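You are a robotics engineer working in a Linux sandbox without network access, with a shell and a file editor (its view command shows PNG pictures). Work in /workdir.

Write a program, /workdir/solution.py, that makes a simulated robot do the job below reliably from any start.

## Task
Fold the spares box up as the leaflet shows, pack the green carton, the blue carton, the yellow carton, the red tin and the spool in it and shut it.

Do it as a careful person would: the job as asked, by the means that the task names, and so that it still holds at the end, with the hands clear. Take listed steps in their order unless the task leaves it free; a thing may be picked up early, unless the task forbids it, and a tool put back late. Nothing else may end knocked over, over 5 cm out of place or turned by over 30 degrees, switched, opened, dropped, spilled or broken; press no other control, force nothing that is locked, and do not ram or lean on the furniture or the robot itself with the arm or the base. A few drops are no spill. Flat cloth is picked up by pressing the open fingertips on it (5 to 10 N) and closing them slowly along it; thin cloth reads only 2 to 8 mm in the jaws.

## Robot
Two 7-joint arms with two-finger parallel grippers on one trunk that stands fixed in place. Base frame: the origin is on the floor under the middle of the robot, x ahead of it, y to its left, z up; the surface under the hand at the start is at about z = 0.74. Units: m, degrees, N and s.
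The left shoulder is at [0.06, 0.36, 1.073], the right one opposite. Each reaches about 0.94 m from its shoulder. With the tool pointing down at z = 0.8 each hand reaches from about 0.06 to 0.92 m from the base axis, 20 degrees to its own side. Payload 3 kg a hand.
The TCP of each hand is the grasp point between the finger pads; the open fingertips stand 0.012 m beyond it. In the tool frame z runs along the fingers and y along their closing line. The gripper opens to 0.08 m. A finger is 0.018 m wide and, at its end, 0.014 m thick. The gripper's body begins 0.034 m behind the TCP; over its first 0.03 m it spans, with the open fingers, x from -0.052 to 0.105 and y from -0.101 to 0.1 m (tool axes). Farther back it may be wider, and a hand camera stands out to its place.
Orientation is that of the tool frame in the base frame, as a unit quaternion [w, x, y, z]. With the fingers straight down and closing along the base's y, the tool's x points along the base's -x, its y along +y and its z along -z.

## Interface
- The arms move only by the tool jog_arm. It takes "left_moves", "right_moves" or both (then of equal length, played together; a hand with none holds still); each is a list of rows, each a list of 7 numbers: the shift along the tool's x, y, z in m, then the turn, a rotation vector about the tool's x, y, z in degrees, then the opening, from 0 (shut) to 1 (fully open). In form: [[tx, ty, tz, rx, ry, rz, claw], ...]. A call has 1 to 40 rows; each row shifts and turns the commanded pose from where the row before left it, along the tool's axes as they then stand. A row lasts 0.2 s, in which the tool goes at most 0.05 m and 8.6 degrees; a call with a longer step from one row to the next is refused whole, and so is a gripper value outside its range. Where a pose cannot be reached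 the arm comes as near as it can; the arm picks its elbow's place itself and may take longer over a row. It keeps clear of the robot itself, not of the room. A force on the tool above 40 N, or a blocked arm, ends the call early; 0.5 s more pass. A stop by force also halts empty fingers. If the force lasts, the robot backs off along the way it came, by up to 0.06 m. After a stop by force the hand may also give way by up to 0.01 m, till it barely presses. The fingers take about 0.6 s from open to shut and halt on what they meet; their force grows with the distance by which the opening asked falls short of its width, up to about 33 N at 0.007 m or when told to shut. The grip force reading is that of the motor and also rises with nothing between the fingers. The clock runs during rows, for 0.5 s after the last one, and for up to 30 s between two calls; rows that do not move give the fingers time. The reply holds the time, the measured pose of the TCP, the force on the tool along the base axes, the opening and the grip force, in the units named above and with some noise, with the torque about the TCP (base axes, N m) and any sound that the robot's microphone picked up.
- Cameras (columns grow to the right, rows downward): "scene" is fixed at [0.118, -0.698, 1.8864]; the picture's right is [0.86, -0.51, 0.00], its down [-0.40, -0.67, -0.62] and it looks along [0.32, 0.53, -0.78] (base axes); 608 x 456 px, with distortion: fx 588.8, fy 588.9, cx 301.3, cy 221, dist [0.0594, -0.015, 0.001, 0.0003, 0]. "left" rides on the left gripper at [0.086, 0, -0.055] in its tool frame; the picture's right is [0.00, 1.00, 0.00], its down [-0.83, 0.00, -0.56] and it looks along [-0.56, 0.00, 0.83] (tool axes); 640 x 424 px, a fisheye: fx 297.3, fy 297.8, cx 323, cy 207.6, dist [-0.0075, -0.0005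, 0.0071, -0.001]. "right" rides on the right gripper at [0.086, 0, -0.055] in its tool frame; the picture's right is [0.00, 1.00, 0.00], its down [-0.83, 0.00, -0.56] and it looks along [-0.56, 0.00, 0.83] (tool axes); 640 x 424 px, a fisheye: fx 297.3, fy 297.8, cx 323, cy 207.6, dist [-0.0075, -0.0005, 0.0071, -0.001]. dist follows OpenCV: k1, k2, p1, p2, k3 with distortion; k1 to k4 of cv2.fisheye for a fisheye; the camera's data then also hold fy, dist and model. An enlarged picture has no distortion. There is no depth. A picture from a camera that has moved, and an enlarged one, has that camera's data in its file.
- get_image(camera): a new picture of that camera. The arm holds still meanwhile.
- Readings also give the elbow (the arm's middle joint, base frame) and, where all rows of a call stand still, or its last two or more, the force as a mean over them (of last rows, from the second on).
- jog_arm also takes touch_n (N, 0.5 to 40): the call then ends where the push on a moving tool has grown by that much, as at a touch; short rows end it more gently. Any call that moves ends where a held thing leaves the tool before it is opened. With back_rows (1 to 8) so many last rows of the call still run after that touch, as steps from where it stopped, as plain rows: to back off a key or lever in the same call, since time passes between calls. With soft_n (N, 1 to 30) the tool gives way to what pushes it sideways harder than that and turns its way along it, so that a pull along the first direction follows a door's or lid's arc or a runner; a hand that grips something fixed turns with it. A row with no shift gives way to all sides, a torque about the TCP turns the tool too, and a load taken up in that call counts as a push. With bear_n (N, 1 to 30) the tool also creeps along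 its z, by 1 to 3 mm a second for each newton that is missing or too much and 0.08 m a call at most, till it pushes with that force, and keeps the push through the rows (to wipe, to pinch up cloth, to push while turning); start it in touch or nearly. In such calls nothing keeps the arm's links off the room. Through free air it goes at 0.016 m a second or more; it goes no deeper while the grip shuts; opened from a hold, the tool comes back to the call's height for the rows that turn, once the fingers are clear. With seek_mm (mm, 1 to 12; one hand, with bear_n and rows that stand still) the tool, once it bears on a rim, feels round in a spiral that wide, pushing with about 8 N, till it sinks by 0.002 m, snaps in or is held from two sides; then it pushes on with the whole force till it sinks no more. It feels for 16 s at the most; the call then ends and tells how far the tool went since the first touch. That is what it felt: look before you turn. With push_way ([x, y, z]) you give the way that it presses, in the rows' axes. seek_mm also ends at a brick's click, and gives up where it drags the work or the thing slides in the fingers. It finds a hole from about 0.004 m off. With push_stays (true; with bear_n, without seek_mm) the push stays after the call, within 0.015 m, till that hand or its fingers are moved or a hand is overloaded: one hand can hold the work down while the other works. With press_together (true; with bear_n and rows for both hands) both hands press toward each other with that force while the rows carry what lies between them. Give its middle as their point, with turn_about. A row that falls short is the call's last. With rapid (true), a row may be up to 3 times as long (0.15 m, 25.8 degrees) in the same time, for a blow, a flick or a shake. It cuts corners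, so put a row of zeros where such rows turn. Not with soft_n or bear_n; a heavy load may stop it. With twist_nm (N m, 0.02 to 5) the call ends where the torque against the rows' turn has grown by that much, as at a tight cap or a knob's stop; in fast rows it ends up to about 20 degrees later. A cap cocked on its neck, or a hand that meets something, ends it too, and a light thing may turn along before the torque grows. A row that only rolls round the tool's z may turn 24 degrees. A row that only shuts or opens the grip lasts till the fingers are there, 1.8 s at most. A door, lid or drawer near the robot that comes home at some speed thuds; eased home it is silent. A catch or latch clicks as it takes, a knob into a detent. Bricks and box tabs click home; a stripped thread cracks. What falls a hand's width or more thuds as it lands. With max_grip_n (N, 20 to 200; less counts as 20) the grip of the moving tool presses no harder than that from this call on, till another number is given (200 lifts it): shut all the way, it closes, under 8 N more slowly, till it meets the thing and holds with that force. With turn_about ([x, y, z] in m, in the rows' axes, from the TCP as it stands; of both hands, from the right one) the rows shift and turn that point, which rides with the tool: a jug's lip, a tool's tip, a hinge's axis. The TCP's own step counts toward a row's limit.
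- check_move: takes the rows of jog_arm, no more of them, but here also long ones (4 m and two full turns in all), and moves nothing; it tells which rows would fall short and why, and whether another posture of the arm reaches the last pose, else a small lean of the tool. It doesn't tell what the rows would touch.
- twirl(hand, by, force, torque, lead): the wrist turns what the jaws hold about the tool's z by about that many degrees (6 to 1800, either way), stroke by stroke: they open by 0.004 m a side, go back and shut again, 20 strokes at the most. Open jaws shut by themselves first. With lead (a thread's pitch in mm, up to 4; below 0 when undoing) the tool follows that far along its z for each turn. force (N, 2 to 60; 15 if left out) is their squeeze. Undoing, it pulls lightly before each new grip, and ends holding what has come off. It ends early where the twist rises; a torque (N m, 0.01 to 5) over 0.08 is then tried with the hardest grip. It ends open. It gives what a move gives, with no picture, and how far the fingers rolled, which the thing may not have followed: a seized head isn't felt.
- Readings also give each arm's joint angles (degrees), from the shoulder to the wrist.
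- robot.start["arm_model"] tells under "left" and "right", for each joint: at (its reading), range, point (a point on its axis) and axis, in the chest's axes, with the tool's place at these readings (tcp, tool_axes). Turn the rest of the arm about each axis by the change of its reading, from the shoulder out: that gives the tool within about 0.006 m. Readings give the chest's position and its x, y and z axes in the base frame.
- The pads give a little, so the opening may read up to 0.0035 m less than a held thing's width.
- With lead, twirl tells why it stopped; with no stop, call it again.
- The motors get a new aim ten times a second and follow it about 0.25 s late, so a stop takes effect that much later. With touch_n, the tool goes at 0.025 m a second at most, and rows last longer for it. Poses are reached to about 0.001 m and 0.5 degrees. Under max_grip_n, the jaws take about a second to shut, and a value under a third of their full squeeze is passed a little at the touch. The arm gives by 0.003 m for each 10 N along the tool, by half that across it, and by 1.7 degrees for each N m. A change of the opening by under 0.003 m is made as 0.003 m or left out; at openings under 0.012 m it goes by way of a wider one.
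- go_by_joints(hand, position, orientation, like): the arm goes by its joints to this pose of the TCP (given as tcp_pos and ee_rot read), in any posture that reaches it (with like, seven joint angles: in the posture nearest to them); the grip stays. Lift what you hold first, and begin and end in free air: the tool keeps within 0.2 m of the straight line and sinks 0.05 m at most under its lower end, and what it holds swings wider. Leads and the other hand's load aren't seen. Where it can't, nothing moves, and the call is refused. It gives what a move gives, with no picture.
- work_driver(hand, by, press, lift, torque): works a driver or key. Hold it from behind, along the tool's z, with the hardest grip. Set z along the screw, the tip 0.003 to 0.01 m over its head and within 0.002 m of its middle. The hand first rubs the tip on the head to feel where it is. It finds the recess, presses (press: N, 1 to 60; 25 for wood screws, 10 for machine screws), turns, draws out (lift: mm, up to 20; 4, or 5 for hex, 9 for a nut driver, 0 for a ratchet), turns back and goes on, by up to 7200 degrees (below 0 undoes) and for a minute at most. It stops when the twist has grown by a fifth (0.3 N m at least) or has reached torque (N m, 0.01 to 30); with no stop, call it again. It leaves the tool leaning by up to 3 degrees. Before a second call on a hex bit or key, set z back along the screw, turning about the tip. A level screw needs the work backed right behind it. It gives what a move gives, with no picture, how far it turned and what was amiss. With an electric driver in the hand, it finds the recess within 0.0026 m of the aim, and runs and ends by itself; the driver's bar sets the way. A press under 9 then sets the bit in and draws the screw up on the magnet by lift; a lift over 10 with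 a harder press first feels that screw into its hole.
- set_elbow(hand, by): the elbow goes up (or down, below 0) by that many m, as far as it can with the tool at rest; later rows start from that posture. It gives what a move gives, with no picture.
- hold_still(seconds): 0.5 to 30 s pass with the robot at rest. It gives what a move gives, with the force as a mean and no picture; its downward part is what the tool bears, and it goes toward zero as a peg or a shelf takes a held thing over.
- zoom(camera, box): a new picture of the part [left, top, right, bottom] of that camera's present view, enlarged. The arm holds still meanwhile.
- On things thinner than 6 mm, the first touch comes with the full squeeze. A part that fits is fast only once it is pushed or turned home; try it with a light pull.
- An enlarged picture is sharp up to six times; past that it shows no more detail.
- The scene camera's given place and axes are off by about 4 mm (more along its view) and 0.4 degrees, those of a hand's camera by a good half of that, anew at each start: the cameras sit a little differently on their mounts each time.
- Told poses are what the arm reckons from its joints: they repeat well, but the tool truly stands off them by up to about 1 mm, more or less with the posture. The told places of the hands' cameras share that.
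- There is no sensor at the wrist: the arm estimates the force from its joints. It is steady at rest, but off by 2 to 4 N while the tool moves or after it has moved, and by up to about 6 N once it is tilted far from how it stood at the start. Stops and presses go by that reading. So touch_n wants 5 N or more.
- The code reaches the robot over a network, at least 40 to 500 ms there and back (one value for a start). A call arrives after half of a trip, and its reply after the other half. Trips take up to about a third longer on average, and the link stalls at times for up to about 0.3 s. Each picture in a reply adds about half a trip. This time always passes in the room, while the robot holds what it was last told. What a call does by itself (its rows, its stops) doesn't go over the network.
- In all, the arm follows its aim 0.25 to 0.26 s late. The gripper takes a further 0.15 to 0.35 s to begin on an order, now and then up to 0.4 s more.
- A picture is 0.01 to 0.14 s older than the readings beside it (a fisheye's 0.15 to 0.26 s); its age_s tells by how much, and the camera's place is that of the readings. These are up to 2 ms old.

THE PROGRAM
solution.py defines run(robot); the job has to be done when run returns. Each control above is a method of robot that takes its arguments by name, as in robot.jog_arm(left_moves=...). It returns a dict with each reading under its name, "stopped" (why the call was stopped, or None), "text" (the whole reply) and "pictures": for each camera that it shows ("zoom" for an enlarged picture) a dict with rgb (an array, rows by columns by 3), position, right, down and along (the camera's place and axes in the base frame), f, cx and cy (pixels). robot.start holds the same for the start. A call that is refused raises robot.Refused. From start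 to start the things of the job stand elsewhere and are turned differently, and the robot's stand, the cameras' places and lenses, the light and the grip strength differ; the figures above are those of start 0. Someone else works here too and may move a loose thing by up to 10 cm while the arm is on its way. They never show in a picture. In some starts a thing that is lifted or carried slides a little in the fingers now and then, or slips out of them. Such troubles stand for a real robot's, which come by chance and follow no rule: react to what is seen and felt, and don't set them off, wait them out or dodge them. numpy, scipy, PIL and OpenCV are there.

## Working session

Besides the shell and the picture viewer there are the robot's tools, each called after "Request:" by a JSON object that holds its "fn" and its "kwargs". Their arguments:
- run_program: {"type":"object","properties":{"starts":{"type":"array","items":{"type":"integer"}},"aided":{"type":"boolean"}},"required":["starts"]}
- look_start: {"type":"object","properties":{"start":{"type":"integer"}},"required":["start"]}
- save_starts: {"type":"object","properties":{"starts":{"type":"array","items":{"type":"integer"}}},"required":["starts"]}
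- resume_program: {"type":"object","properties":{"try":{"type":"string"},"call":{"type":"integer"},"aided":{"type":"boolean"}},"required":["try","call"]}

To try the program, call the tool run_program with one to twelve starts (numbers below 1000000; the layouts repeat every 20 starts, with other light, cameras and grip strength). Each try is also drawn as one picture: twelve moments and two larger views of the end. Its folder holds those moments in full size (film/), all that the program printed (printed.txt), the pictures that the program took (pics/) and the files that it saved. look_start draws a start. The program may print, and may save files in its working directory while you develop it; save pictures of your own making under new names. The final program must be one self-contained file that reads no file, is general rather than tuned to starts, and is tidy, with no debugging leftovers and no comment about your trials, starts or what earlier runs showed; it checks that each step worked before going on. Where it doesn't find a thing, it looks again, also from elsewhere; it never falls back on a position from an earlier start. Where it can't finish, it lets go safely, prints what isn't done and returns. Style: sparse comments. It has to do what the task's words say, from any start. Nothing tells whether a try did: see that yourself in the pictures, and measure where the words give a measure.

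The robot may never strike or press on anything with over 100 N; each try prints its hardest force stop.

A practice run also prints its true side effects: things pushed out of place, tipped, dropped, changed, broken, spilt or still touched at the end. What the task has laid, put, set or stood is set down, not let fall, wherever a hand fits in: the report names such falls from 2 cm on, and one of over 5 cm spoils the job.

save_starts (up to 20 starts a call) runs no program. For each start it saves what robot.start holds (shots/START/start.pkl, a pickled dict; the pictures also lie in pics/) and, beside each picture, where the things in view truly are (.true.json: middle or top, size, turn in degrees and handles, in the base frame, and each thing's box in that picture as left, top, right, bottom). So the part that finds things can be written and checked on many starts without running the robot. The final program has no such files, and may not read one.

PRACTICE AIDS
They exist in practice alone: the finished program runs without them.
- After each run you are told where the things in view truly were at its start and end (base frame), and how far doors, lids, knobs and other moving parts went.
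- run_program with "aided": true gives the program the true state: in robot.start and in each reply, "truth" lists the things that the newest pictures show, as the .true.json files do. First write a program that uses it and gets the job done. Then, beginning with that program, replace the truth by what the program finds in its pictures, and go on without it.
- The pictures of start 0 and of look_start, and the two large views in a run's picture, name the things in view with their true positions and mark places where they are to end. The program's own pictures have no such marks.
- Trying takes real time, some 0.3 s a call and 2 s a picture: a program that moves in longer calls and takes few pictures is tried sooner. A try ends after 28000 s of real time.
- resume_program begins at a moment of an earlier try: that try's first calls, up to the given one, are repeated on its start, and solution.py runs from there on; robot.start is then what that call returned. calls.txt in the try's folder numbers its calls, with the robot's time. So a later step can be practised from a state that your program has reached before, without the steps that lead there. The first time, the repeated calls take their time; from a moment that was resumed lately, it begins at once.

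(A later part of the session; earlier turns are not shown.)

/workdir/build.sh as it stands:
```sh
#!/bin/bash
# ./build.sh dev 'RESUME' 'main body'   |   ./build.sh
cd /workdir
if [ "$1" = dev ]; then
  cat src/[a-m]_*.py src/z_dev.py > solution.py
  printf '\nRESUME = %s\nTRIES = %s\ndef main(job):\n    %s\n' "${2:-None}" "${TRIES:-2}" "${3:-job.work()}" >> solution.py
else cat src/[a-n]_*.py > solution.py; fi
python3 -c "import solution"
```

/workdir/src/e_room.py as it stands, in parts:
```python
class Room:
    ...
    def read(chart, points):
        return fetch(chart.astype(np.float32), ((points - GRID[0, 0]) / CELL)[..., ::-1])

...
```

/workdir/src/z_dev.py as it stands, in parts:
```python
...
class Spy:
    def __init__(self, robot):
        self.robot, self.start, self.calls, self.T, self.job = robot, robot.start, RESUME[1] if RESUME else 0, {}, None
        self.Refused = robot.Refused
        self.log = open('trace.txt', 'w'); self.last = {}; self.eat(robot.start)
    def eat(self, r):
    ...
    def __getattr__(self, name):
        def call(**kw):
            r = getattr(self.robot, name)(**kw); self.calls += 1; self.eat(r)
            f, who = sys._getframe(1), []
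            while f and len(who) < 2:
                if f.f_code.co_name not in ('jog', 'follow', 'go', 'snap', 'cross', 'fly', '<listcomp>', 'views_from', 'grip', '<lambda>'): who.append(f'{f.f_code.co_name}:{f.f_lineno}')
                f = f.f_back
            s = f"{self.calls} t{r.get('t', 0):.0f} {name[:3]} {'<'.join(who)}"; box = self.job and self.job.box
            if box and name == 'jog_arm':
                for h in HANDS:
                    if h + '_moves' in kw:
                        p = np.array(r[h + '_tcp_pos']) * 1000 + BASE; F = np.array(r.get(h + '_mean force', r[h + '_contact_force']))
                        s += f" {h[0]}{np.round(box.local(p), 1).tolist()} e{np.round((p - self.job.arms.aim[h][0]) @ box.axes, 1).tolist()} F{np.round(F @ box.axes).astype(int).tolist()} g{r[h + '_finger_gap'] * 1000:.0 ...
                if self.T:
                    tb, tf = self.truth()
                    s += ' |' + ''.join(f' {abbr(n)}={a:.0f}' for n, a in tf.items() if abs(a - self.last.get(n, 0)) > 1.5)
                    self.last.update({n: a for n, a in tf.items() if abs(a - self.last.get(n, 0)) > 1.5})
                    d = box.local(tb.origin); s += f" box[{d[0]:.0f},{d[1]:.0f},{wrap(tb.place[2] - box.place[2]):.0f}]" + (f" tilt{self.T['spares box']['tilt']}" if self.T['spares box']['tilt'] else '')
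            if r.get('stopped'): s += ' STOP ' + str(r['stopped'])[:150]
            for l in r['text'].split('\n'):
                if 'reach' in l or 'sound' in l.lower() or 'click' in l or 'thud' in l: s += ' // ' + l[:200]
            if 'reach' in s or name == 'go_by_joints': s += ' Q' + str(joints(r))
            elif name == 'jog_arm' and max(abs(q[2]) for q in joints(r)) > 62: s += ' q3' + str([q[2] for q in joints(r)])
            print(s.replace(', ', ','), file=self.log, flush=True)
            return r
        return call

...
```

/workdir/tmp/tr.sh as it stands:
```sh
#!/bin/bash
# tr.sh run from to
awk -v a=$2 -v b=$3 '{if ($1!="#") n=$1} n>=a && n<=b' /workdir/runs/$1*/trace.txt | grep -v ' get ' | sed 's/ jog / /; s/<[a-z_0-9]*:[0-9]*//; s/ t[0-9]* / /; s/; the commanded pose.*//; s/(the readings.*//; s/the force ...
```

```bash
cd /workdir; tmp/tr.sh 079_start47 372 475 260
```

```text
   # look 2 fit 0.48  err [-0.7  1.8  0.2] []
   # raise the back wall
373 hold:1003 l[-0.0,-29.7,93.4] e[-0.0,0.5,1.2] F[1,0,2] g80 r[-0.4,289.2,203.3] e[-0.4,0.2,0.3] F[1,-1,0] g80 | box[-2,1,-0]
374 hold:1004 l[-0.2,-29.4,21.4] e[-0.2,0.7,0.2] F[0,0,2] g80 | box[-2,1,-0]
375 hold:1006 l[-0.4,-29.8,17.7] e[-0.4,0.4,1.5] F[0,-1,3] g80 | box[-2,1,-0]
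376 press:191 l[-1.2,-29.9,17.1] e[-1.2,0.2,0.9] F[6,2,21] g80 | box[-2,1,-0]
377 confirm:896 r[-0.5,289.3,202.6] e[-0.5,0.3,-0.4] F[1,0,0] g80 | box[-2,1,-0]
   # confirm 0.36 [ 1.5 -0.6  0. ]
379 raise_lid:1190 r[-0.7,296.7,20.2] e[-0.7,-0.1,-0.1] F[1,1,1] g80 | box[-2,1,-0]
380 raise_lid:1191 r[-0.5,248.2,64.1] e[-0.5,-0.2,-0.3] F[1,1,1] g80 | lid=9 fla=56 box[-2,1,-0]
381 raise_lid:1192 r[-0.7,288.2,17.9] e[-0.7,0.4,-0.9] F[0,-1,1] g80 | lid=7 fla=53 box[-2,1,-0]
382 raise_lid:1196 r[-0.1,106.6,163.9] e[-0.1,1.0,-0.7] F[0,1,0] g80 | lid=22 box[-3,0,-0]
383 raise_lid:1198 r[-0.3,52.2,161.6] e[-0.3,0.6,-0.7] F[0,1,2] g80 | lid=20 box[-3,0,-0]
384 raise_lid:1199 r[-1.1,276.5,200.7] e[-1.1,0.5,-0.6] F[0,0,0] g80 | bac=38 box[-3,0,-0]
385 release:199 l[-0.4,-29.8,26.0] e[0.8,0.1,-11.1] F[2,0,2] g80 | box[-2,1,-0]
386 let_go:1015 l[-0.2,-29.8,81.1] e[0.2,0.0,0.1] F[0,1,2] g80 | box[-2,1,-0]
387 watch:838 l[0.1,-35.4,252.6] e[0.1,-0.4,0.6] F[1,1,1] g80 r[-0.8,215.3,251.4] e[-0.8,0.3,-0.6] F[0,0,0] g80 | lid=8 box[-2,1,-0]
   # look 2 fit 0.51 bac=32 lid=16 err [-0.8  1.4  0.4] []
390 park:157 r[-54.0,548.5,269.5] e[-1.7,0.4,-0.5] F[0,1,0] g80 | box[-1,1,-0]
391 find:1296 l[121.6,-315.7,119.5] e[-0.2,-0.6,-0.5] F[1,1,1] g80 | box[-1,1,-0]
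   # find blue carton 1 score 1.05 local [ 155. -324.    0.] err [0.3 0.9] -0
393 pick:1314 l[154.3,-325.1,67.3] e[-1.1,-1.0,-0.7] F[1,0,2] g74 | box[-1,1,-0]
394 pick:1315 l[154.0,-324.5,21.7] e[-1.4,-0.5,-1.3] F[1,1,1] g74 | box[-1,1,-0]
395 pick:1317 l[154.4,-325.0,21.8] e[-1.0,-0.9,-1.2] F[1,1,0] g48 | box[-1,1,-0]
396 stow:1352 l[154.2,-325.2,76.9] e[-1.2,-1.1,-1.1] F[1,0,1] g48 | box[-1,1,-0]
397 stow:1353 l[38.4,36.6,77.7] e[0.4,-0.4,-0.3] F[2,1,1] g48 | box[-1,1,-0]
398 confirm:896 l[38.3,36.5,78.6] e[0.3,-0.5,0.6] F[2,1,0] g48 | box[-1,1,-0]
   # confirm 0.45 [-0.6  0.7  0. ]
400 set_down:1336 l[38.2,37.1,20.7] e[0.2,0.1,0.2] F[2,0,2] g48 | box[-2,2,-0]
401 set_down:1339 l[38.2,37.1,20.8] e[0.2,0.1,0.3] F[1,0,1] g52 | box[2,1,-0]
402 set_down:1340 l[38.7,36.7,66.0] e[0.7,-0.3,0.5] F[1,1,1] g52 | box[2,1,-0]
403 watch:838 l[0.7,-55.5,252.4] e[0.7,-0.5,0.4] F[0,1,1] g80 r[-0.0,195.5,251.2] e[-0.0,0.5,-0.8] F[1,0,0] g80 | box[2,1,-0]
   # look 2 fit 0.52 nbe=87 err [-0.6  1.3  0.2] []
406 park:157 r[-59.0,548.8,269.1] e[-1.0,0.8,-0.9] F[0,-1,-1] g80 | box[-1,1,-0]
407 find:1296 l[40.0,71.9,173.0] e[1.3,0.2,0.3] F[1,0,0] g80 | box[-1,1,-0]
   # find blue carton 1 score 1.10 local [38. 36.  0.] err [-0.4  1.5] 0
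409 park:157 r[-59.0,549.0,269.1] e[-0.9,0.9,-0.9] F[0,0,0] g80 | box[-1,1,-0]
410 find:1296 l[190.1,-341.2,119.2] e[-0.5,-1.0,-0.8] F[2,1,1] g80 | box[-1,1,-0]
   # find yellow carton 1 score 0.91 local [ 224. -349.    0.] err [0.2 0.9] -0
412 pick:1314 l[222.5,-349.6,67.4] e[-1.2,-0.5,-0.6] F[1,1,2] g66 | box[-1,1,-0]
413 pick:1315 l[222.5,-350.3,22.0] e[-1.2,-1.2,-1.0] F[2,2,2] g66 | box[-1,1,-0]
414 pick:1317 l[222.5,-350.3,21.9] e[-1.2,-1.2,-1.1] F[2,2,2] g40 | box[-1,1,-0]
415 stow:1352 l[223.1,-349.6,77.2] e[-0.6,-0.5,-0.8] F[1,1,0] g40 | box[-1,1,-0]
416 stow:1353 l[-40.5,39.3,78.5] e[1.5,0.3,0.5] F[2,1,1] g40 | box[-1,1,-0]
417 confirm:896 l[-40.4,39.1,78.2] e[1.6,0.1,0.2] F[2,1,1] g40 | box[-1,1,-0]
   # confirm 0.47 [0.3 0.4 0. ]
419 set_down:1336 l[-41.4,39.1,21.2] e[0.6,0.1,0.7] F[1,0,1] g40 | box[-1,1,-0]
420 set_down:1339 l[-41.4,39.3,21.3] e[0.6,0.3,0.8] F[2,1,0] g44 | box[-1,1,-0]
421 set_down:1340 l[-40.9,39.0,65.2] e[1.1,-0.0,-0.3] F[1,1,1] g44 | box[-1,1,-0]
422 watch:838 l[1.3,-54.4,252.4] e[1.3,0.6,0.4] F[1,1,2] g80 r[-0.0,195.3,251.5] e[-0.0,0.3,-0.5] F[0,0,-1] g80 | box[-1,1,-0]
   # look 2 fit 0.51  err [-0.5  1.2  0.2] []
425 park:157 r[-58.9,548.7,269.5] e[-1.2,0.7,-0.5] F[-1,0,0] g80 | box[-1,1,-0]
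426 find:1296 l[-39.6,74.8,172.7] e[1.3,0.9,0.3] F[1,2,1] g80 | box[-1,1,-0]
   # find yellow carton 1 score 1.08 local [-41.  38.   0.] err [-0.8  1.6] 0
428 park:157 l[397.5,-187.8,268.9] e[0.2,-1.3,-1.1] F[0,0,1] g80 | box[-1,1,-0]
429 find:1296 r[-146.2,373.9,119.6] e[-0.7,0.2,-0.4] F[0,0,0] g80 | box[-1,1,-0]
   # find red tin 1 score 0.68 local [-149.  409.    0.] err [-0.5  0.4] 71
431 pick:1314 r[-149.2,409.2,67.6] e[-0.7,0.3,-0.4] F[1,0,0] g70 | box[-1,1,-0]
432 pick:1315 r[-149.3,409.0,22.3] e[-0.8,0.1,-0.7] F[1,1,1] g70 | box[-1,1,-0]
433 pick:1317 r[-149.2,409.1,22.4] e[-0.7,0.2,-0.6] F[1,1,1] g42 | box[-1,1,-0]
434 stow:1352 r[-148.7,409.3,133.1] e[-0.1,0.4,-1.3] F[1,1,-1] g42 | box[-1,1,-0]
435 stow:1353 r[40.1,-27.1,77.1] e[1.1,0.9,-0.9] F[1,0,0] g42 | box[-1,1,-0]
436 confirm:896 r[40.0,-27.1,77.3] e[1.0,0.9,-0.7] F[1,0,0] g42 | box[-1,1,-0]
   # confirm 0.28 [ 0.2 -1.9  0. ]
438 set_down:1336 r[39.4,-28.3,21.2] e[0.4,-0.3,0.7] F[1,0,1] g42 | box[-1,-1,-0] STOP stopped in row 2 (right hand): changed by as much as was asked
439 set_down:1339 r[40.0,-27.5,21.0] e[0.6,0.9,-0.2] F[0,1,0] g48 | box[1,-1,1]
440 set_down:1340 r[39.2,-27.3,66.6] e[-0.2,1.1,0.4] F[1,0,0] g48 | box[1,-1,1]
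441 watch:838 l[-0.1,-54.8,251.9] e[-0.1,0.2,-0.1] F[1,1,1] g80 r[0.5,194.8,252.4] e[0.5,-0.2,0.4] F[0,0,0] g80 | box[1,-1,1]
   # look 2 fit 0.51  err [-0.4  1.5 -0.4] []
444 park:157 l[394.2,-187.8,270.3] e[-0.5,0.5,0.3] F[1,2,1] g80 | box[-1,1,0]
445 find:1296 r[64.3,-51.5,172.4] e[-0.3,-0.1,0.1] F[1,0,0] g80 | box[-1,1,0]
   # find red tin 1 score 0.50 local [ 40. -26.   0.] err [0.2 1. ] 73
447 park:157 l[394.0,-187.7,270.2] e[-0.7,0.6,0.2] F[2,1,1] g80 | box[-1,1,0]
448 find:1296 r[-207.6,300.5,119.4] e[1.3,0.9,-0.6] F[0,0,0] g80 | box[-1,1,0]
   # find spool 1 score 0.71 local [-211.  333.    0.] err [-0.9  1.2] 71
450 pick:1314 r[-209.6,333.9,67.4] e[1.5,0.9,-0.6] F[1,1,0] g68 | box[-1,1,0]
451 pick:1315 r[-208.7,334.1,22.5] e[2.5,1.1,-0.5] F[0,1,0] g68 | box[-1,1,0]
452 pick:1317 r[-209.0,333.8,22.6] e[2.2,0.8,-0.4] F[1,0,0] g41 | box[-1,1,0]
453 stow:1352 r[-209.9,334.2,133.9] e[1.3,1.1,-0.4] F[0,1,-1] g41 | box[-1,1,0]
454 stow:1353 r[-41.6,-28.8,77.1] e[0.4,0.2,-0.9] F[-1,0,-1] g42 | box[-1,1,0]
455 confirm:896 r[-41.9,-28.8,77.1] e[0.1,0.2,-0.9] F[0,0,0] g42 | box[-1,1,0]
   # confirm 0.40 [-0.3 -1.4  0. ]
457 set_down:1336 r[-42.2,-29.9,21.4] e[-0.2,-0.9,0.9] F[1,1,2] g42 | box[-1,-0,0]
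458 set_down:1339 r[-41.7,-29.5,19.9] e[0.3,-0.5,-0.6] F[1,0,1] g46 | box[-1,-0,-1]
459 set_down:1340 r[-42.3,-29.0,65.3] e[-0.3,-0.0,-0.2] F[1,1,0] g46 | box[-1,-0,-1]
460 watch:838 l[-0.9,-54.9,251.9] e[-0.9,0.1,-0.1] F[2,0,0] g80 r[-0.3,194.7,252.0] e[-0.3,-0.3,0.0] F[1,1,1] g80 | box[-1,-0,-1]
   # look 2 fit 0.51  err [-0.2  1.2  0.5] []
463 park:157 l[395.0,-187.1,270.2] e[-0.2,0.8,0.2] F[1,0,1] g80 | box[-1,1,-0]
464 find:1296 r[-68.9,-35.0,250.7] e[3.3,12.3,78.4] F[1,0,0] g80 | box[-1,1,-0] // right hand out of reach,approached as far as the arm can: row 10 (row 10: the arm is stretched; short by 0.013 m and 3.0 degrees) Q[[-37,-30,26,156,16,53,-145],[28,66,15,26,-14,
   # find spool 0 score 0.00 local [-42. -29.   0.] err [ 1.  -0.2] 41
465 release:199 r[-68.1,-33.7,261.8] e[0.8,1.3,-13.9] F[1,0,0] g80 | box[-1,1,-0] // right hand out of reach,approached as far as the arm can: row 4 (row 4: the arm is stretched; short by 0.004 m and 0.0 degrees) Q[[-37,-30,26,156,16,53,-145],[28,65,14,26,-12,
466 release:199 r[-67.3,-31.4,272.9] e[0.8,2.3,-0.9] F[0,1,-1] g80 | box[-1,1,-0]
467 withdraw:1399 r[-83.2,-6.0,332.9] e[-0.3,-0.2,0.0] F[1,0,0] g80 | box[-1,1,-0]
468 release:199 l[394.9,-187.3,295.0] e[0.3,0.1,0.1] F[2,1,1] g80 | box[-1,1,-0]
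469 withdraw:1399 l[411.4,-213.0,354.9] e[0.8,-0.1,-0.1] F[1,1,1] g80 | box[-1,1,-0]
470 watch:838 l[0.2,-56.4,252.6] e[0.2,-1.4,0.6] F[0,1,1] g80 r[-1.7,193.2,252.2] e[-1.7,-1.8,0.2] F[1,0,0] g80 | box[-1,1,-0]
   # look 2 fit 0.52  err [-0.3  0.6  0.6] []
473 park:157 l[395.0,-190.0,270.4] e[0.0,-0.4,0.4] F[2,1,1] g80 | box[-1,0,-1]
474 find:1296 r[-68.7,-36.8,252.6] e[3.5,10.4,79.9] F[1,0,0] g80 | box[-1,0,-1] // right hand out of reach,approached as far as the arm can: row 10 (row 10: the arm is stretched; short by 0.014 m and 3.0 degrees) Q[[-39,-31,28,155,18,54,-146],[30,65,5,28,-4,87
   # find spool 0 score 0.00 local [-42. -29.   0.] err [ 0.9 -0.6] 42
475 release:199 r[-68.6,-34.3,262.9] e[0.1,2.5,-14.7] F[1,1,0] g80 | box[-1,0,-1] // right hand out of reach,approached as far as the arm can: row 4 (row 4: the arm is stretched; short by 0.005 m and 0.0 degrees) Q[[-39,-31,28,155,18,54,-146],[31,64,3,28,-3,88
```

```bash
cd /workdir; tmp/tr.sh 079_start48 290 392 240; echo ...; tmp/tr.sh 079_start48 515 550 260
```

```text
290 flatten:981 r[-69.1,187.6,21.0] e[-0.2,-0.4,0.3] F[-2,-4,3] g28 | fw=168 box[-0,-1,0]
291 flatten:982 r[-117.4,188.0,74.4] e[0.9,0.0,-0.2] F[1,-1,0] g28 | fw=88 box[-0,-1,0]
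292 release:199 l[76.0,188.2,25.8] e[-1.2,0.1,-11.1] F[0,1,-1] g28 | box[-0,-1,0]
293 let_go:1015 l[76.5,187.9,81.0] e[0.5,-0.3,0.2] F[-1,1,0] g28 | box[-0,-1,0]
294 watch:838 l[125.5,160.7,212.4] e[0.5,0.7,0.4] F[-1,0,0] g80 r[-124.2,159.9,211.5] e[0.8,-0.1,-0.5] F[2,-2,0] g80 | box[-0,-1,0]
   # look 2 fit 0.50 fw=84 err [-0.1 -0.4 -0.3] []
   # raise the near wing
297 hold:1003 l[134.8,188.5,163.3] e[0.8,0.5,0.3] F[-1,0,0] g28 r[-45.2,188.0,91.2] e[0.5,0.0,-1.2] F[1,-2,1] g29 | box[0,-0,0]
298 hold:1004 r[-45.3,188.0,20.0] e[0.4,0.0,-1.4] F[0,-1,0] g29 | box[0,-0,0]
299 hold:1006 r[-45.2,188.1,17.3] e[0.4,0.1,0.9] F[4,-2,6] g29 | box[0,-0,0]
300 press:191 r[-45.2,188.0,16.9] e[0.5,0.0,0.5] F[8,2,23] g29 | box[0,-0,0]
301 confirm:896 l[135.5,188.7,163.7] e[1.5,0.7,0.7] F[-1,0,0] g28 | box[0,-0,0]
   # confirm 0.53 [0.9 0.  0. ]
303 raise_wing:1166 l[140.5,187.4,58.7] e[1.5,-0.6,0.7] F[0,1,0] g28 | box[0,-0,0]
304 feel_table:926 l[140.1,187.3,18.1] e[1.3,-0.7,0.6] F[-1,1,1] g28 | box[0,-0,0]
305 feel_table:927 l[139.9,187.8,12.3] e[1.1,-0.2,4.3] F[0,0,-1] g28 | box[0,-0,0] STOP stopped in row 10 (left hand): changed by as much as was asked
306 press:191 r[-45.3,187.9,16.9] e[0.0,0.0,0.0] F[8,1,26] g29 | box[0,-0,0]
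307 preload:936 l[134.0,187.5,14.1] e[0.2,-0.5,-0.7] F[-1,1,-1] g28 | box[0,-0,0]
308 preload:937 l[131.8,187.6,13.9] e[0.0,-0.4,0.0] F[0,0,0] g28 | box[0,-0,0]
309 preload:940 l[131.1,187.8,13.0] e[-0.2,-0.2,-0.4] F[0,1,0] g28 | box[0,-0,0]
310 preload:942 l[129.1,188.2,13.2] e[3.3,0.2,-0.2] F[9,-1,3] g28 | box[-1,-1,0]
311 preload:942 l[127.8,188.4,13.1] e[5.0,0.4,-0.3] F[13,0,4] g28 | box[-2,-0,0]
312 turn_up:954 l[121.3,188.4,30.2] e[6.5,0.4,-1.4] F[16,-2,3] g28 | nw=28 box[-4,-1,0]
313 turn_up:955 l[137.2,188.2,16.2] e[0.4,0.2,-0.1] F[0,1,0] g28 | nw=8 box[-4,-1,0]
314 preload:936 l[134.1,187.8,14.2] e[0.3,-0.2,-0.6] F[0,2,1] g28 | box[-4,-1,0]
315 preload:937 l[131.9,187.4,13.4] e[0.1,-0.6,-0.5] F[-1,1,1] g28 | box[-4,-1,0]
316 preload:940 l[131.2,187.7,13.7] e[-0.1,-0.3,0.0] F[-1,1,0] g28 | box[-4,-1,0]
317 preload:942 l[126.6,188.2,13.2] e[0.8,0.2,-0.5] F[-1,1,-1] g28 | box[-4,-1,0]
318 preload:942 l[125.6,187.9,13.1] e[2.8,-0.1,-0.6] F[6,0,0] g28 | box[-4,-1,0]
319 turn_up:969 l[85.2,188.3,32.7] e[1.0,0.3,0.8] F[3,0,4] g28 | nw=116 box[-4,-1,0]
320 turn_up:970 l[111.8,187.7,33.2] e[-0.1,-0.3,-0.2] F[-1,0,0] g28 | nw=58 box[-4,-1,0]
321 turn_up:971 l[139.9,187.0,75.0] e[0.1,-1.0,-1.1] F[-1,1,0] g28 | box[-4,-1,0]
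322 release:199 r[-45.5,188.6,25.4] e[-0.2,0.7,-11.5] F[1,-2,1] g29 | box[-0,0,0]
323 let_go:1015 r[-45.0,188.6,80.8] e[0.5,-0.1,0.4] F[-1,-4,-2] g29 | box[-0,0,0]
324 watch:838 l[125.1,159.8,211.4] e[0.1,-0.2,-0.6] F[0,1,0] g80 r[-124.0,159.7,212.5] e[1.0,-0.3,0.5] F[0,-1,1] g80 | box[-0,0,0]
   # look 2 fit 0.50 nw=54 err [-0.1 -0.1 -0.2] []
   # crease the near wing
327 hold:1003 l[134.2,188.8,162.6] e[0.2,0.8,-0.4] F[-1,2,1] g28 r[-60.8,188.0,93.4] e[0.9,-0.0,1.0] F[0,-4,0] g28 | box[-0,-0,0]
328 hold:1004 r[-60.7,187.6,22.0] e[1.0,-0.4,0.6] F[2,0,2] g28 | box[-0,-0,0]
329 hold:1006 r[-60.9,187.7,17.4] e[0.8,-0.3,1.0] F[1,-2,4] g28 | box[-0,-0,0]
330 press:191 r[-60.9,187.7,16.9] e[0.8,-0.3,0.5] F[6,2,23] g28 | box[-0,-0,0]
331 confirm:896 l[134.3,187.9,162.7] e[0.3,-0.1,-0.3] F[-1,2,0] g28 | box[-0,-0,0]
   # confirm 0.50 [0.6 0.4 0. ]
333 flatten:980 l[131.8,188.3,29.8] e[0.8,0.3,0.1] F[-1,-1,1] g28 | box[-0,-0,0]
334 flatten:981 l[71.6,188.4,26.3] e[2.7,0.4,5.6] F[0,1,4] g28 | nw=154 box[-0,-0,0]
335 flatten:982 l[122.5,188.5,77.3] e[4.2,0.5,2.7] F[-2,0,0] g28 | nw=80 box[-1,-1,0]
336 release:199 r[-61.4,187.9,28.7] e[-0.6,0.3,-8.2] F[0,-2,-1] g28 | box[-0,-0,0]
337 let_go:1015 r[-61.1,188.1,82.9] e[0.4,0.2,-0.8] F[2,-4,0] g28 | box[-0,-0,0]
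338 watch:838 l[133.9,160.0,214.2] e[8.9,0.0,2.2] F[0,1,0] g80 r[-125.2,160.3,211.8] e[-0.2,0.3,-0.2] F[1,-2,1] g80 | box[-0,-0,0]
   # look 2 fit 0.53 nw=79 err [ 0.5 -0.3 -0.3] []
341 watch:838 l[8.9,-4.3,219.1] e[8.9,0.7,7.1] F[0,1,0] g80 r[-0.1,245.2,212.0] e[-0.1,0.2,0.0] F[-1,-2,2] g80 | box[1,0,0]
   # look 2 fit 0.52  err [-0.3  0.7 -0.3] []
   # fold the flap
344 hold:1003 l[4.7,153.7,99.5] e[4.7,0.6,6.8] F[0,-1,0] g80 r[0.4,290.9,150.3] e[0.4,-0.4,-0.6] F[0,-3,1] g80 | box[-1,1,0]
345 hold:1004 l[2.7,153.5,28.7] e[2.7,0.5,7.0] F[-1,1,1] g80 | box[-1,1,0]
346 hold:1006 l[2.6,153.4,23.9] e[2.6,0.4,7.2] F[-1,0,1] g80 | box[-1,1,0]
347 press:191 l[1.7,153.8,17.7] e[1.7,0.7,1.0] F[4,0,17] g80 | box[-1,1,0]
348 release:199 r[0.8,291.6,175.7] e[0.8,0.3,-0.2] F[1,-3,1] g80 | box[-1,1,0]
349 withdraw:1399 r[-14.4,317.6,235.4] e[-0.9,-0.4,-0.3] F[1,-3,0] g80 | box[-1,1,0]
350 release:199 l[2.5,153.4,30.5] e[0.8,-0.4,-12.2] F[-1,1,-1] g80 | box[-1,1,0]
351 withdraw:1399 l[17.4,127.0,90.3] e[0.7,0.0,-0.2] F[-1,0,-1] g80 | box[-1,1,0]
352 watch:838 l[-0.1,-4.1,212.5] e[-0.1,0.9,0.5] F[-1,0,-1] g80 r[-0.6,245.3,211.6] e[-0.6,0.3,-0.4] F[0,-2,1] g80 | box[-1,1,0]
   # look 2 fit 0.52  err [-0.9  0.6 -0.4] []
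   # fold the flap
355 hold:1003 l[-0.2,153.5,93.3] e[-0.2,0.4,0.6] F[-1,1,1] g80 r[0.1,291.4,150.5] e[0.1,0.1,-0.4] F[0,-1,1] g80 | box[-1,0,0]
356 hold:1004 l[0.0,153.6,21.6] e[0.0,0.5,-0.1] F[-2,0,1] g80 | box[-1,0,0]
357 hold:1006 l[-0.2,153.4,17.6] e[-0.2,0.3,0.9] F[0,1,0] g80 | box[-1,0,0]
358 press:191 l[-0.1,153.6,16.9] e[-0.1,0.5,0.2] F[8,-1,23] g80 | box[-1,0,0]
359 confirm:896 r[0.5,291.4,150.8] e[0.5,0.1,-0.1] F[1,-3,2] g80 | box[-1,0,0]
   # confirm 0.48 [0.1 0.1 0. ]
361 raise_flap:1180 r[-0.2,291.4,59.1] e[-0.2,-0.6,1.1] F[0,-2,3] g80 | box[-1,0,0]
362 feel_table:926 r[0.6,292.2,17.6] e[0.6,0.2,0.1] F[1,-2,3] g80 | box[-1,0,0]
363 feel_table:927 r[0.2,291.4,12.5] e[0.2,-0.6,4.5] F[3,-3,3] g80 | box[-1,0,0] STOP stopped in row 9 (right hand): changed by as much as was asked
364 press:191 l[-0.3,153.6,17.0] e[0.0,0.0,0.0] F[9,-1,26] g80 | box[-1,0,0]
365 preload:936 r[-0.1,286.9,14.7] e[-0.1,-0.1,-0.3] F[3,-2,0] g80 | box[-1,0,0]
366 preload:937 r[-0.2,284.9,14.2] e[-0.2,-0.1,0.1] F[0,-3,0] g80 | box[-1,0,0]
367 preload:940 r[0.1,284.1,13.3] e[0.1,-0.4,-0.2] F[2,-3,1] g80 | box[-1,0,0]
368 preload:942 r[-0.4,283.1,13.4] e[-0.4,4.1,-0.1] F[0,10,2] g80 | box[-2,-0,0]
369 turn_up:954 r[-0.4,276.4,31.6] e[-0.4,5.3,0.1] F[-1,14,5] g80 | fla=30 box[-3,-2,0]
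370 turn_up:955 r[-0.4,289.7,16.6] e[-0.4,-0.3,0.2] F[1,-1,2] g80 | fla=9 box[-3,-2,0]
371 preload:936 r[0.1,287.1,15.2] e[0.1,0.1,0.3] F[1,-2,0] g80 | box[-3,-2,0]
372 preload:937 r[-0.3,284.6,13.8] e[-0.3,-0.4,-0.2] F[1,0,1] g80 | box[-3,-2,0]
373 preload:940 r[0.0,284.6,14.1] e[0.0,0.1,0.3] F[1,1,1] g80 | box[-3,-2,0]
374 preload:942 r[0.5,281.2,13.1] e[0.5,2.2,-0.7] F[2,4,5] g80 | box[-3,-2,0]
375 preload:942 r[0.5,281.1,13.0] e[0.5,3.4,-0.8] F[3,9,6] g80 | box[-3,-2,0]
376 turn_up:969 r[0.1,243.0,32.4] e[0.1,0.8,0.2] F[1,1,3] g80 | fla=111 box[-3,-2,0]
377 turn_up:970 r[0.2,269.4,30.4] e[0.2,0.2,-0.3] F[3,-1,2] g80 | fla=56 box[-3,-2,0]
378 turn_up:971 r[-0.1,293.1,75.6] e[-0.1,0.1,-0.3] F[1,-4,1] g80 | box[-3,-2,0]
379 release:199 l[-0.0,153.3,25.6] e[0.3,-0.3,-11.4] F[-1,1,1] g80 | box[-2,-2,0]
380 let_go:1015 l[-0.4,152.6,80.2] e[-0.4,-0.7,-0.4] F[-1,1,0] g80 | box[-2,-2,0]
381 watch:838 l[0.6,-5.2,211.6] e[0.6,-0.2,-0.4] F[-1,0,0] g80 r[-0.7,243.6,211.2] e[-0.7,-1.4,-0.8] F[0,-1,0] g80 | box[-2,-2,0]
   # look 2 fit 0.50 fla=53 err [-0.5  0.2 -0.6] []
384 watch:838 l[0.3,-34.6,251.3] e[0.3,0.4,-0.7] F[0,0,-1] g80 r[-0.5,213.4,251.5] e[-0.5,-1.6,-0.5] F[1,-2,1] g80 | box[-1,-0,1]
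   # look 2 fit 0.50  err [-0.8  0.6 -0.5] []
   # raise the back wall
387 hold:1003 l[0.5,-29.1,91.9] e[0.5,1.0,-0.3] F[0,1,0] g80 r[-0.0,288.1,203.3] e[-0.0,-0.9,0.3] F[2,-3,3] g80 | box[-1,0,1]
388 hold:1004 l[0.5,-29.8,20.8] e[0.5,0.4,-0.4] F[0,1,0] g80 | box[-1,0,1]
389 hold:1006 l[0.1,-30.2,17.2] e[0.1,-0.1,1.0] F[-1,1,4] g80 | box[-1,0,1]
390 press:191 l[0.0,-30.1,16.8] e[0.0,0.0,0.6] F[6,1,21] g80 | box[-1,0,1]
391 confirm:896 r[0.3,288.0,203.2] e[0.3,-1.0,0.2] F[3,-2,2] g80 | box[-1,0,1]
   # confirm 0.35 [ 1.2 -0.4  0. ]
...
   # find green carton 1 score 0.97 local [-4.  4.  0.] err [0.3 0.8] -0
516 watch:838 l[0.4,-55.7,252.1] e[0.4,-0.7,0.1] F[-1,0,0] g80 r[1.2,196.1,251.0] e[1.2,1.1,-1.0] F[1,-2,0] g80 | box[-1,0,0]
   # look 2 fit 0.51  err [-0.4  0.5 -0.1] []
   # shut the lid
519 hold:1003 l[0.4,-68.4,135.8] e[0.4,-0.3,-0.0] F[-2,0,0] g80 r[0.5,260.0,212.0] e[0.5,1.0,-1.0] F[2,-1,2] g80 | box[-1,0,0]
520 hold:1004 l[-0.1,-68.5,64.9] e[-0.1,-0.4,0.1] F[0,1,2] g80 | box[-1,0,0]
521 hold:1006 l[-0.2,-68.4,60.7] e[-0.2,-0.3,0.9] F[0,2,3] g80 | box[-2,-0,0]
522 press:191 l[-0.3,-68.4,60.3] e[-0.3,-0.3,0.5] F[6,2,21] g80 | box[-2,-0,0]
523 confirm:896 r[0.8,260.1,212.1] e[0.8,1.1,-0.9] F[2,-2,2] g80 | box[-2,-0,0]
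   # confirm 0.31 [1.2 1.1 0. ]
525 shut_lid:1217 r[0.9,262.0,103.4] e[0.9,0.5,-0.5] F[1,-3,3] g80 | box[-2,-0,0]
526 shut_lid:1219 r[0.6,30.3,108.0] e[0.6,1.1,0.2] F[-1,-2,4] g80 | bac=91 lid=43 box[-2,-0,0]
527 release:199 l[0.3,-68.4,71.4] e[0.5,0.1,-8.9] F[-2,1,0] g80 | box[-2,-0,0]
528 tuck_flap:1229 l[-0.5,-133.4,119.0] e[-0.5,-0.8,-0.2] F[0,1,0] g80 | nbe=90 fbe=90 box[-2,-0,0]
529 tuck_flap:1230 r[-0.5,27.8,107.1] e[-0.5,0.8,27.3] F[0,-1,3] g80 | nw=78 box[-3,-3,0] STOP stopped in row 4 (right hand): passed its limit at 52 N 
530 shut_lid:1223 r[0.3,261.8,178.7] e[0.3,0.3,-0.1] F[1,-1,0] g80 | lid=22 box[-3,-4,0]
531 release:199 r[0.4,262.0,203.2] e[0.4,0.4,-0.6] F[0,-1,1] g80 | box[-3,-4,0]
532 withdraw:1399 r[-13.8,288.2,263.8] e[-0.1,-0.3,0.6] F[-1,-3,0] g80 | nbe=86 box[-3,-4,0]
533 release:199 l[-0.3,-132.7,144.4] e[0.2,1.1,-0.0] F[0,-1,-1] g80 | box[-3,-4,0]
534 withdraw:1399 l[12.7,-159.3,204.1] e[-1.1,-0.1,-0.3] F[-1,0,-1] g80 | box[-3,-4,0]
535 watch:838 l[0.2,-55.0,252.5] e[0.2,-0.0,0.5] F[0,0,0] g80 r[-0.3,194.6,252.1] e[-0.3,-0.4,0.1] F[1,-2,1] g80 | box[-3,-4,0]
   # look 2 fit 0.56 bac=52 fla=58 err [-1.2  0.1  0.1] ['bac=52/91']
   # shut the lid
538 hold:1003 l[-0.0,-68.3,135.8] e[-0.0,-0.2,-0.0] F[0,0,0] g80 r[-0.0,259.1,213.9] e[-0.0,0.1,0.9] F[1,-3,2] g80 | box[-1,-0,-0]
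539 hold:1004 l[-0.3,-68.0,65.0] e[-0.3,0.1,0.2] F[-2,1,0] g80 | box[-1,-0,-0]
540 hold:1006 l[-0.4,-68.2,60.8] e[-0.4,-0.1,1.0] F[0,0,3] g80 | box[-1,-0,-0]
541 press:191 l[-0.6,-68.3,60.4] e[-0.6,-0.2,0.6] F[7,1,22] g80 | box[-1,-0,-0]
542 confirm:896 r[0.3,259.1,214.2] e[0.3,0.1,1.2] F[0,-2,2] g80 | box[-1,-0,-0]
   # confirm 0.53 [ 2.2 -2.9  0. ]
544 shut_lid:1217 r[0.6,213.0,146.5] e[0.6,0.0,1.1] F[2,-3,1] g80 | box[-1,-0,-0]
545 shut_lid:1219 r[0.0,30.0,108.0] e[0.0,0.8,0.2] F[1,-2,2] g80 | lid=43 box[-1,-0,-0]
546 release:199 l[-0.2,-67.8,71.5] e[0.4,0.5,-8.9] F[-1,1,0] g80 | box[-2,-1,-0]
547 tuck_flap:1229 l[-0.3,-133.6,118.6] e[-0.3,-1.0,-0.6] F[0,1,-1] g80 | nbe=90 box[-2,-1,-0]
548 tuck_flap:1230 r[-1.3,27.4,107.1] e[-1.3,0.4,27.3] F[2,-2,5] g80 | nw=76 box[-2,-3,-0] STOP stopped in row 4 (right hand): passed its limit at 48 N 
549 shut_lid:1223 r[0.0,213.3,177.1] e[0.0,0.3,-1.7] F[1,-2,-1] g80 | lid=23 box[-2,-3,-0]
550 release:199 r[-0.0,213.4,202.1] e[-0.0,0.4,-1.7] F[3,-3,-1] g80 | box[-2,-3,-0]
```

```bash
cd /workdir; ls runs/079_start48; sed -n 330,340p runs/079_start48/calls.txt | cut -c1-400; grep -n "^33[3-5] " runs/079_start48/trace.txt | cut -c1-600; tmp/tr.sh 079_start49 438 495 250
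```

```text
calls.txt
film
film.png
looks.pkl
pics
printed.txt
solution.py
trace.txt
330 646.5 s jog_arm
331 647.5 s jog_arm
332 647.7 s get_image
333 649.3 s jog_arm
334 652.4 s jog_arm
335 655.8 s jog_arm
336 657.9 s jog_arm
337 658.9 s jog_arm
338 662.3 s jog_arm
339 662.5 s get_image
340 662.7 s get_image
378:333 t649 jog flatten:980<crease_wing:1173 l[131.8,188.3,29.8] e[0.8,0.3,0.1] F[-1,-1,1] g28 | box[-0,-0,0]
379:334 t652 jog flatten:981<crease_wing:1173 l[71.6,188.4,26.3] e[2.7,0.4,5.6] F[0,1,4] g28 | nw=154 box[-0,-0,0]
380:335 t656 jog flatten:982<crease_wing:1173 l[122.5,188.5,77.3] e[4.2,0.5,2.7] F[-2,0,0] g28 | nw=80 box[-1,-1,0]
438 park:157 l[387.4,-208.8,272.3] e[0.9,1.3,2.3] F[0,1,0] g80 | box[-1,-1,-0]
439 find:1296 r[-214.0,288.9,119.4] e[0.0,0.1,-0.6] F[3,-1,-2] g80 | box[-1,-1,-0]
   # find red tin 1 score 0.70 local [-209.  319.    0.] err [-1.5  0.4] 89
441 pick:1314 r[-208.9,319.7,67.8] e[-0.2,0.6,-0.2] F[3,-1,0] g70 | box[-1,-1,-0]
442 pick:1315 r[-208.6,319.1,22.3] e[0.1,-0.0,-0.7] F[4,-1,-2] g70 | box[-1,-1,-0]
443 pick:1317 r[-208.6,319.1,22.4] e[0.1,-0.0,-0.6] F[4,0,-2] g43 | box[-1,-1,-0]
444 stow:1352 r[-208.6,319.7,134.6] e[0.1,0.5,-0.5] F[2,-1,-2] g43 | box[-1,-1,-0]
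445 stow:1353 r[-134.7,56.0,121.7] e[-173.7,84.0,43.7] F[2,0,-3] g0 | box[-1,-1,-0] STOP stopped in row 14 (right hand): the held thing left the tool
446 stow:1357 r[-134.7,56.2,121.7] e[0.0,0.1,0.0] F[2,0,-3] g0 | box[-1,-1,-0]
447 release:199 r[-134.4,56.5,146.8] e[0.3,0.4,0.1] F[3,-1,-2] g0 | box[-1,-1,-0]
448 withdraw:1399 r[-148.4,82.2,206.5] e[0.4,-0.6,-0.3] F[3,-1,-2] g0 | box[-1,-1,-0]
449 release:199 l[387.7,-208.8,297.3] e[0.3,-0.2,0.3] F[0,-2,-2] g80 | box[-1,-1,-0]
450 withdraw:1399 l[402.3,-235.0,357.9] e[0.2,0.1,0.6] F[-1,-1,-2] g80 | box[-1,-1,-0]
451 watch:838 l[-0.2,-55.2,251.0] e[-0.2,-0.2,-1.0] F[0,0,-1] g80 r[0.1,194.4,251.4] e[0.1,-0.6,-0.6] F[2,-2,0] g80 | box[-1,-1,-0]
   # look 2 fit 0.51  err [-1.3 -0.3  0.1] []
454 park:157 l[386.3,-208.9,269.4] e[-0.6,0.6,-0.6] F[-1,2,0] g80 | box[-1,-1,-0]
455 find:1296 r[-99.5,55.8,173.2] e[-0.0,0.2,0.3] F[2,-1,-2] g80 | box[-1,-1,-0]
457 find:1296 r[-153.9,100.3,173.1] e[0.1,0.6,0.2] F[3,0,-2] g80 | box[-1,-1,-0]
   # find red tin 2 score 0.55 local [-183.  117.    0.] err [-2.4  0.3] -71
459 pick:1314 r[-184.0,116.9,69.2] e[-1.1,0.3,1.2] F[2,0,-1] g70 | box[-1,-1,-0]
460 pick:1315 r[-183.6,117.5,23.9] e[-0.7,0.9,0.9] F[1,-1,-2] g70 | box[-1,-1,-0]
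461 pick:1317 r[-183.7,117.4,24.1] e[-0.8,0.8,1.1] F[1,-1,-1] g46 | box[-1,-1,-0]
462 stow:1352 r[-183.6,117.0,135.4] e[-0.8,0.4,0.5] F[2,1,0] g46 | box[-1,-1,-0]
463 stow:1353 r[38.8,-27.7,77.6] e[-0.2,0.3,-0.4] F[2,-1,-2] g46 | box[-1,-1,-0]
464 confirm:896 r[38.4,-27.8,77.2] e[-0.6,0.2,-0.8] F[2,1,-2] g46 | box[-1,-1,-0]
   # confirm 0.37 [-0.3 -0.2  0. ]
466 set_down:1336 r[37.5,-28.8,26.9] e[-1.5,-0.8,6.4] F[2,-1,0] g46 | box[-1,-1,-0] STOP stopped in row 2 (right hand): changed by as much as was asked
467 set_down:1339 r[37.8,-28.3,26.9] e[0.3,0.5,0.0] F[2,-1,-1] g48 | box[-1,-1,-0]
468 set_down:1340 r[38.3,-27.7,71.9] e[0.8,1.1,0.0] F[5,0,-2] g48 | box[-1,-1,-0]
469 watch:838 l[0.2,-54.0,251.6] e[0.2,1.0,-0.4] F[0,0,0] g80 r[0.4,195.0,251.6] e[0.4,0.0,-0.4] F[2,0,-1] g80 | box[-1,-1,-0]
   # look 2 fit 0.52  err [-1.4 -0.5  0.2] []
472 park:157 l[387.6,-210.3,269.4] e[0.9,-0.1,-0.6] F[-1,-1,-1] g80 | box[-1,-1,-0]
473 find:1296 r[63.7,-52.6,173.0] e[1.2,0.3,0.0] F[3,-1,-2] g80 | box[-1,-1,-0]
   # find red tin 1 score 0.43 local [ 41. -30.   0.] err [-0.8  2.8] -11
475 park:157 l[387.1,-210.3,269.4] e[0.4,-0.1,-0.6] F[-1,0,1] g80 | box[-1,-1,-0]
476 find:1296 r[-126.6,337.5,118.4] e[-0.2,-0.2,-1.6] F[3,-1,-3] g80 | box[-1,-1,-0]
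   # find spool 1 score 0.73 local [-122.  368.    0.] err [-1.5  0.8] 89
478 pick:1314 r[-122.3,367.7,67.5] e[0.2,-0.5,-0.5] F[1,0,-1] g68 | box[-1,-1,-0]
479 pick:1315 r[-122.1,367.8,21.6] e[0.4,-0.5,-1.4] F[4,-2,-2] g68 | box[-1,-1,-0]
480 pick:1317 r[-121.9,367.9,21.9] e[0.6,-0.4,-1.1] F[4,-1,-1] g41 | box[-1,-1,-0]
481 stow:1352 r[-122.5,367.6,133.2] e[-0.0,-0.6,-1.8] F[4,-1,-2] g41 | box[-1,-1,-0]
482 stow:1353 r[-41.3,-29.1,78.3] e[0.7,-0.1,0.3] F[1,-1,-3] g41 | box[-1,-1,-0]
483 confirm:896 r[-41.2,-29.1,78.1] e[0.8,-0.1,0.1] F[1,-1,-3] g41 | box[-1,-1,-0]
   # confirm 0.40 [ 0.2 -0.1  0. ]
485 set_down:1336 r[-41.5,-29.8,20.6] e[0.5,-0.8,0.1] F[2,-1,-1] g41 | box[-1,-1,-1]
486 set_down:1339 r[-41.5,-29.8,20.6] e[0.5,-0.8,0.1] F[2,-1,-1] g46 | box[-1,-1,-1]
487 set_down:1340 r[-41.3,-29.3,65.1] e[0.7,-0.3,-0.4] F[2,1,-2] g46 | box[-1,-1,-1]
488 watch:838 l[0.3,-54.5,251.6] e[0.3,0.5,-0.4] F[0,1,1] g80 r[0.4,195.4,250.8] e[0.4,0.4,-1.2] F[3,0,-1] g80 | box[-1,-1,-1]
   # look 2 fit 0.51  err [-1.5 -0.4  0.2] []
491 park:157 l[386.8,-209.7,269.6] e[0.3,0.4,-0.4] F[-2,2,0] g80 | box[-1,-1,-0]
492 find:1296 r[-62.9,-41.3,251.7] e[3.6,12.3,78.6] F[2,1,-2] g80 | box[-1,-1,-0] // right hand out of reach,approached as far as the arm can: row 8 (row 8: the arm is stretched; short by 0.013 m and 2.0 degrees) Q[[-4,-28,-8,156,-5,51,-126],[28,66,1
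   # find spool 0 score 0.00 local [-41. -29.   0.] err [-0.2 -0.6] 62
493 release:199 r[-61.8,-39.2,265.8] e[1.1,2.1,-10.9] F[3,-1,-1] g80 | box[-1,-1,-0] // right hand out of reach,approached as far as the arm can: row 5 (row 5: the arm is stretched; short by 0.004 m and 0.0 degrees) Q[[-4,-28,-8,156,-5,51,-126],[28,6
494 release:199 r[-60.7,-37.6,277.2] e[1.1,1.6,-0.6] F[2,0,-1] g80 | box[-1,-1,-0]
495 withdraw:1399 r[-75.7,-11.2,335.4] e[-0.5,0.1,-1.8] F[3,0,-2] g80 | box[-1,-1,-0]
```

```bash
cd /workdir; python3 - <<'EOF'
p='/workdir/src/z_dev.py'
s=open(p).read()
s=s.replace("""            print(s.replace(', ', ','), file=self.log, flush=True)
""","""            print(s.replace(', ', ','), file=self.log, flush=True)
            print(self.calls, name, {k: v for k, v in kw.items() if 'moves' not in k}, r['text'], file=self.texts, flush=True)
""").replace("self.log = open('trace.txt', 'w');","self.log = open('trace.txt', 'w'); self.texts = open('texts.txt', 'w');")
open(p,'w').write(s)
EOF
./build.sh dev '("079_start48",326)' 'job.crease_wing("near wing")'
```

```text
(no output)
```

Request:
{"fn": "resume_program", "kwargs": {"try": "079_start48", "call": 326, "aided": true}}

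```text
start 48: the program ran to its end; ended at 658 s after 11 calls; force stops 0; side effects: none; picture: runs/080_start48/film.png
truly, at the start (base frame, m): spares box middle [0.547, 0.023, 0.741], turned -160.0 degrees; green carton middle [0.585, 0.343, 0.757], turned -111.0 degrees; spares box inside top [0.547, 0.021, 0.743], turned -160.0 degrees; blue carton middle [0.51, 0.372, 0.757], turned -111.0 degrees; yellow carton middle [0.44, 0.4, 0.756], turned -111.0 degrees; red tin middle [0.521, -0.39, 0.755], turned 104.0 degrees; spool middle [0.618, -0.365, 0.756], turned 104.0 degrees; grey spares tray middle [0.515, 0.371, 0.747], turned -111.0 degrees; spares box inner wall middle [0.5, 0.155, 0.741], turned to -0.0 degrees (shut 90.0, open 0.0); spares box lid middle [0.606, -0.143, 0.741], turned to -0.0 degrees (shut 90.0, open 0.0); spares box right lid wing middle [0.51, -0.18, 0.741], turned to 0.0 degrees (shut 90.0, open 0.0); spares box wall top middle [0.508, 0.132, 0.741], turned to -0.0 degrees (shut 90.0, open 0.0); spares box back wall middle [0.577, -0.063, 0.741], turned to -0.0 degrees (shut 90.0, open 0.0); spares box lid flap middle [0.633, -0.22, 0.741], turned to 0.0 degrees (shut 90.0, open 0.0); spares box right back ear middle [0.471, -0.1, 0.741], turned to 0.0 degrees (shut 90.0, open 0.0); spares box front wall middle [0.516, 0.108, 0.741], turned to -0.0 degrees (shut 90.0, open 0.0)
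truly, at the end (base frame, m): spares box middle [0.56, 0.01, 0.742], turned 152.0 degrees; green carton middle [0.585, 0.343, 0.757], turned -111.0 degrees; spares box inside top [0.559, 0.009, 0.743], turned 152.0 degrees; blue carton middle [0.51, 0.372, 0.757], turned -111.0 degrees; yellow carton middle [0.44, 0.4, 0.756], turned -111.0 degrees; red tin middle [0.521, -0.39, 0.755], turned 104.0 degrees; spares box right lid wing middle [0.396, -0.105, 0.757], turned to 80.6 degrees (shut 90.0, open 0.0); spares box left lid wing middle [0.552, -0.189, 0.758], turned to 87.5 degrees (shut 90.0, open 0.0); spares box lid middle [0.476, -0.145, 0.742], turned to 0.0 degrees (shut 90.0, open 0.0); spares box lid flap middle [0.438, -0.217, 0.742], turned to 0.3 degrees (shut 90.0, open 0.0); spares box left back ear middle [0.587, -0.083, 0.763], turned to 81.9 degrees (shut 90.0, open 0.0); spares box back wall middle [0.517, -0.07, 0.742], turned to -0.1 degrees (shut 90.0, open 0.0); spares box right back ear middle [0.468, -0.018, 0.763], turned to 84.3 degrees (shut 90.0, open 0.0); spares box right side middle [0.479, 0.053, 0.763], turned to 89.0 degrees (shut 90.0, open 0.0); spares box left side middle [0.641, -0.033, 0.763], turned to 89.0 degrees (shut 90.0, open 0.0); black spares tray middle [0.569, -0.377, 0.747], turned 104.0 degrees
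truly, parts that move: spares box inner wall turns from 90 (shut) to 0 (open) degrees: -0 at the start, -0 to 108.6 on the way, 89.8 at the end; spares box lid turns from 90 (shut) to 0 (open) degrees: -0 at the start, -0.1 to 0.3 on the way, 0 at the end; spares box right lid wing turns from 90 (shut) to 0 (open) degrees: 0 at the start, 0 to 154 on the way, 80.6 at the end; spares box wall top turns from 90 (shut) to 0 (open) degrees: -0 at the start, -0.3 to 98 on the way, 89.2 at the end; spares box back wall turns from 90 (shut) to 0 (open) degrees: -0 at the start, -0.5 to 0.1 on the way, -0.1 at the end; spares box lid flap turns from 90 (shut) to 0 (open) degrees: 0 at the start, 0 to 0.4 on the way, 0.3 at the end; spares box right back ear turns from 90 (shut) to 0 (open) degrees: 0 at the start, -27.3 to 160.8 on the way, 84.3 at the end; spares box front wall turns from 90 (shut) to 0 (open) degrees: -0 at the start, -0.2 to 89.9 on the way, 89.3 at the end
DONE 337
```

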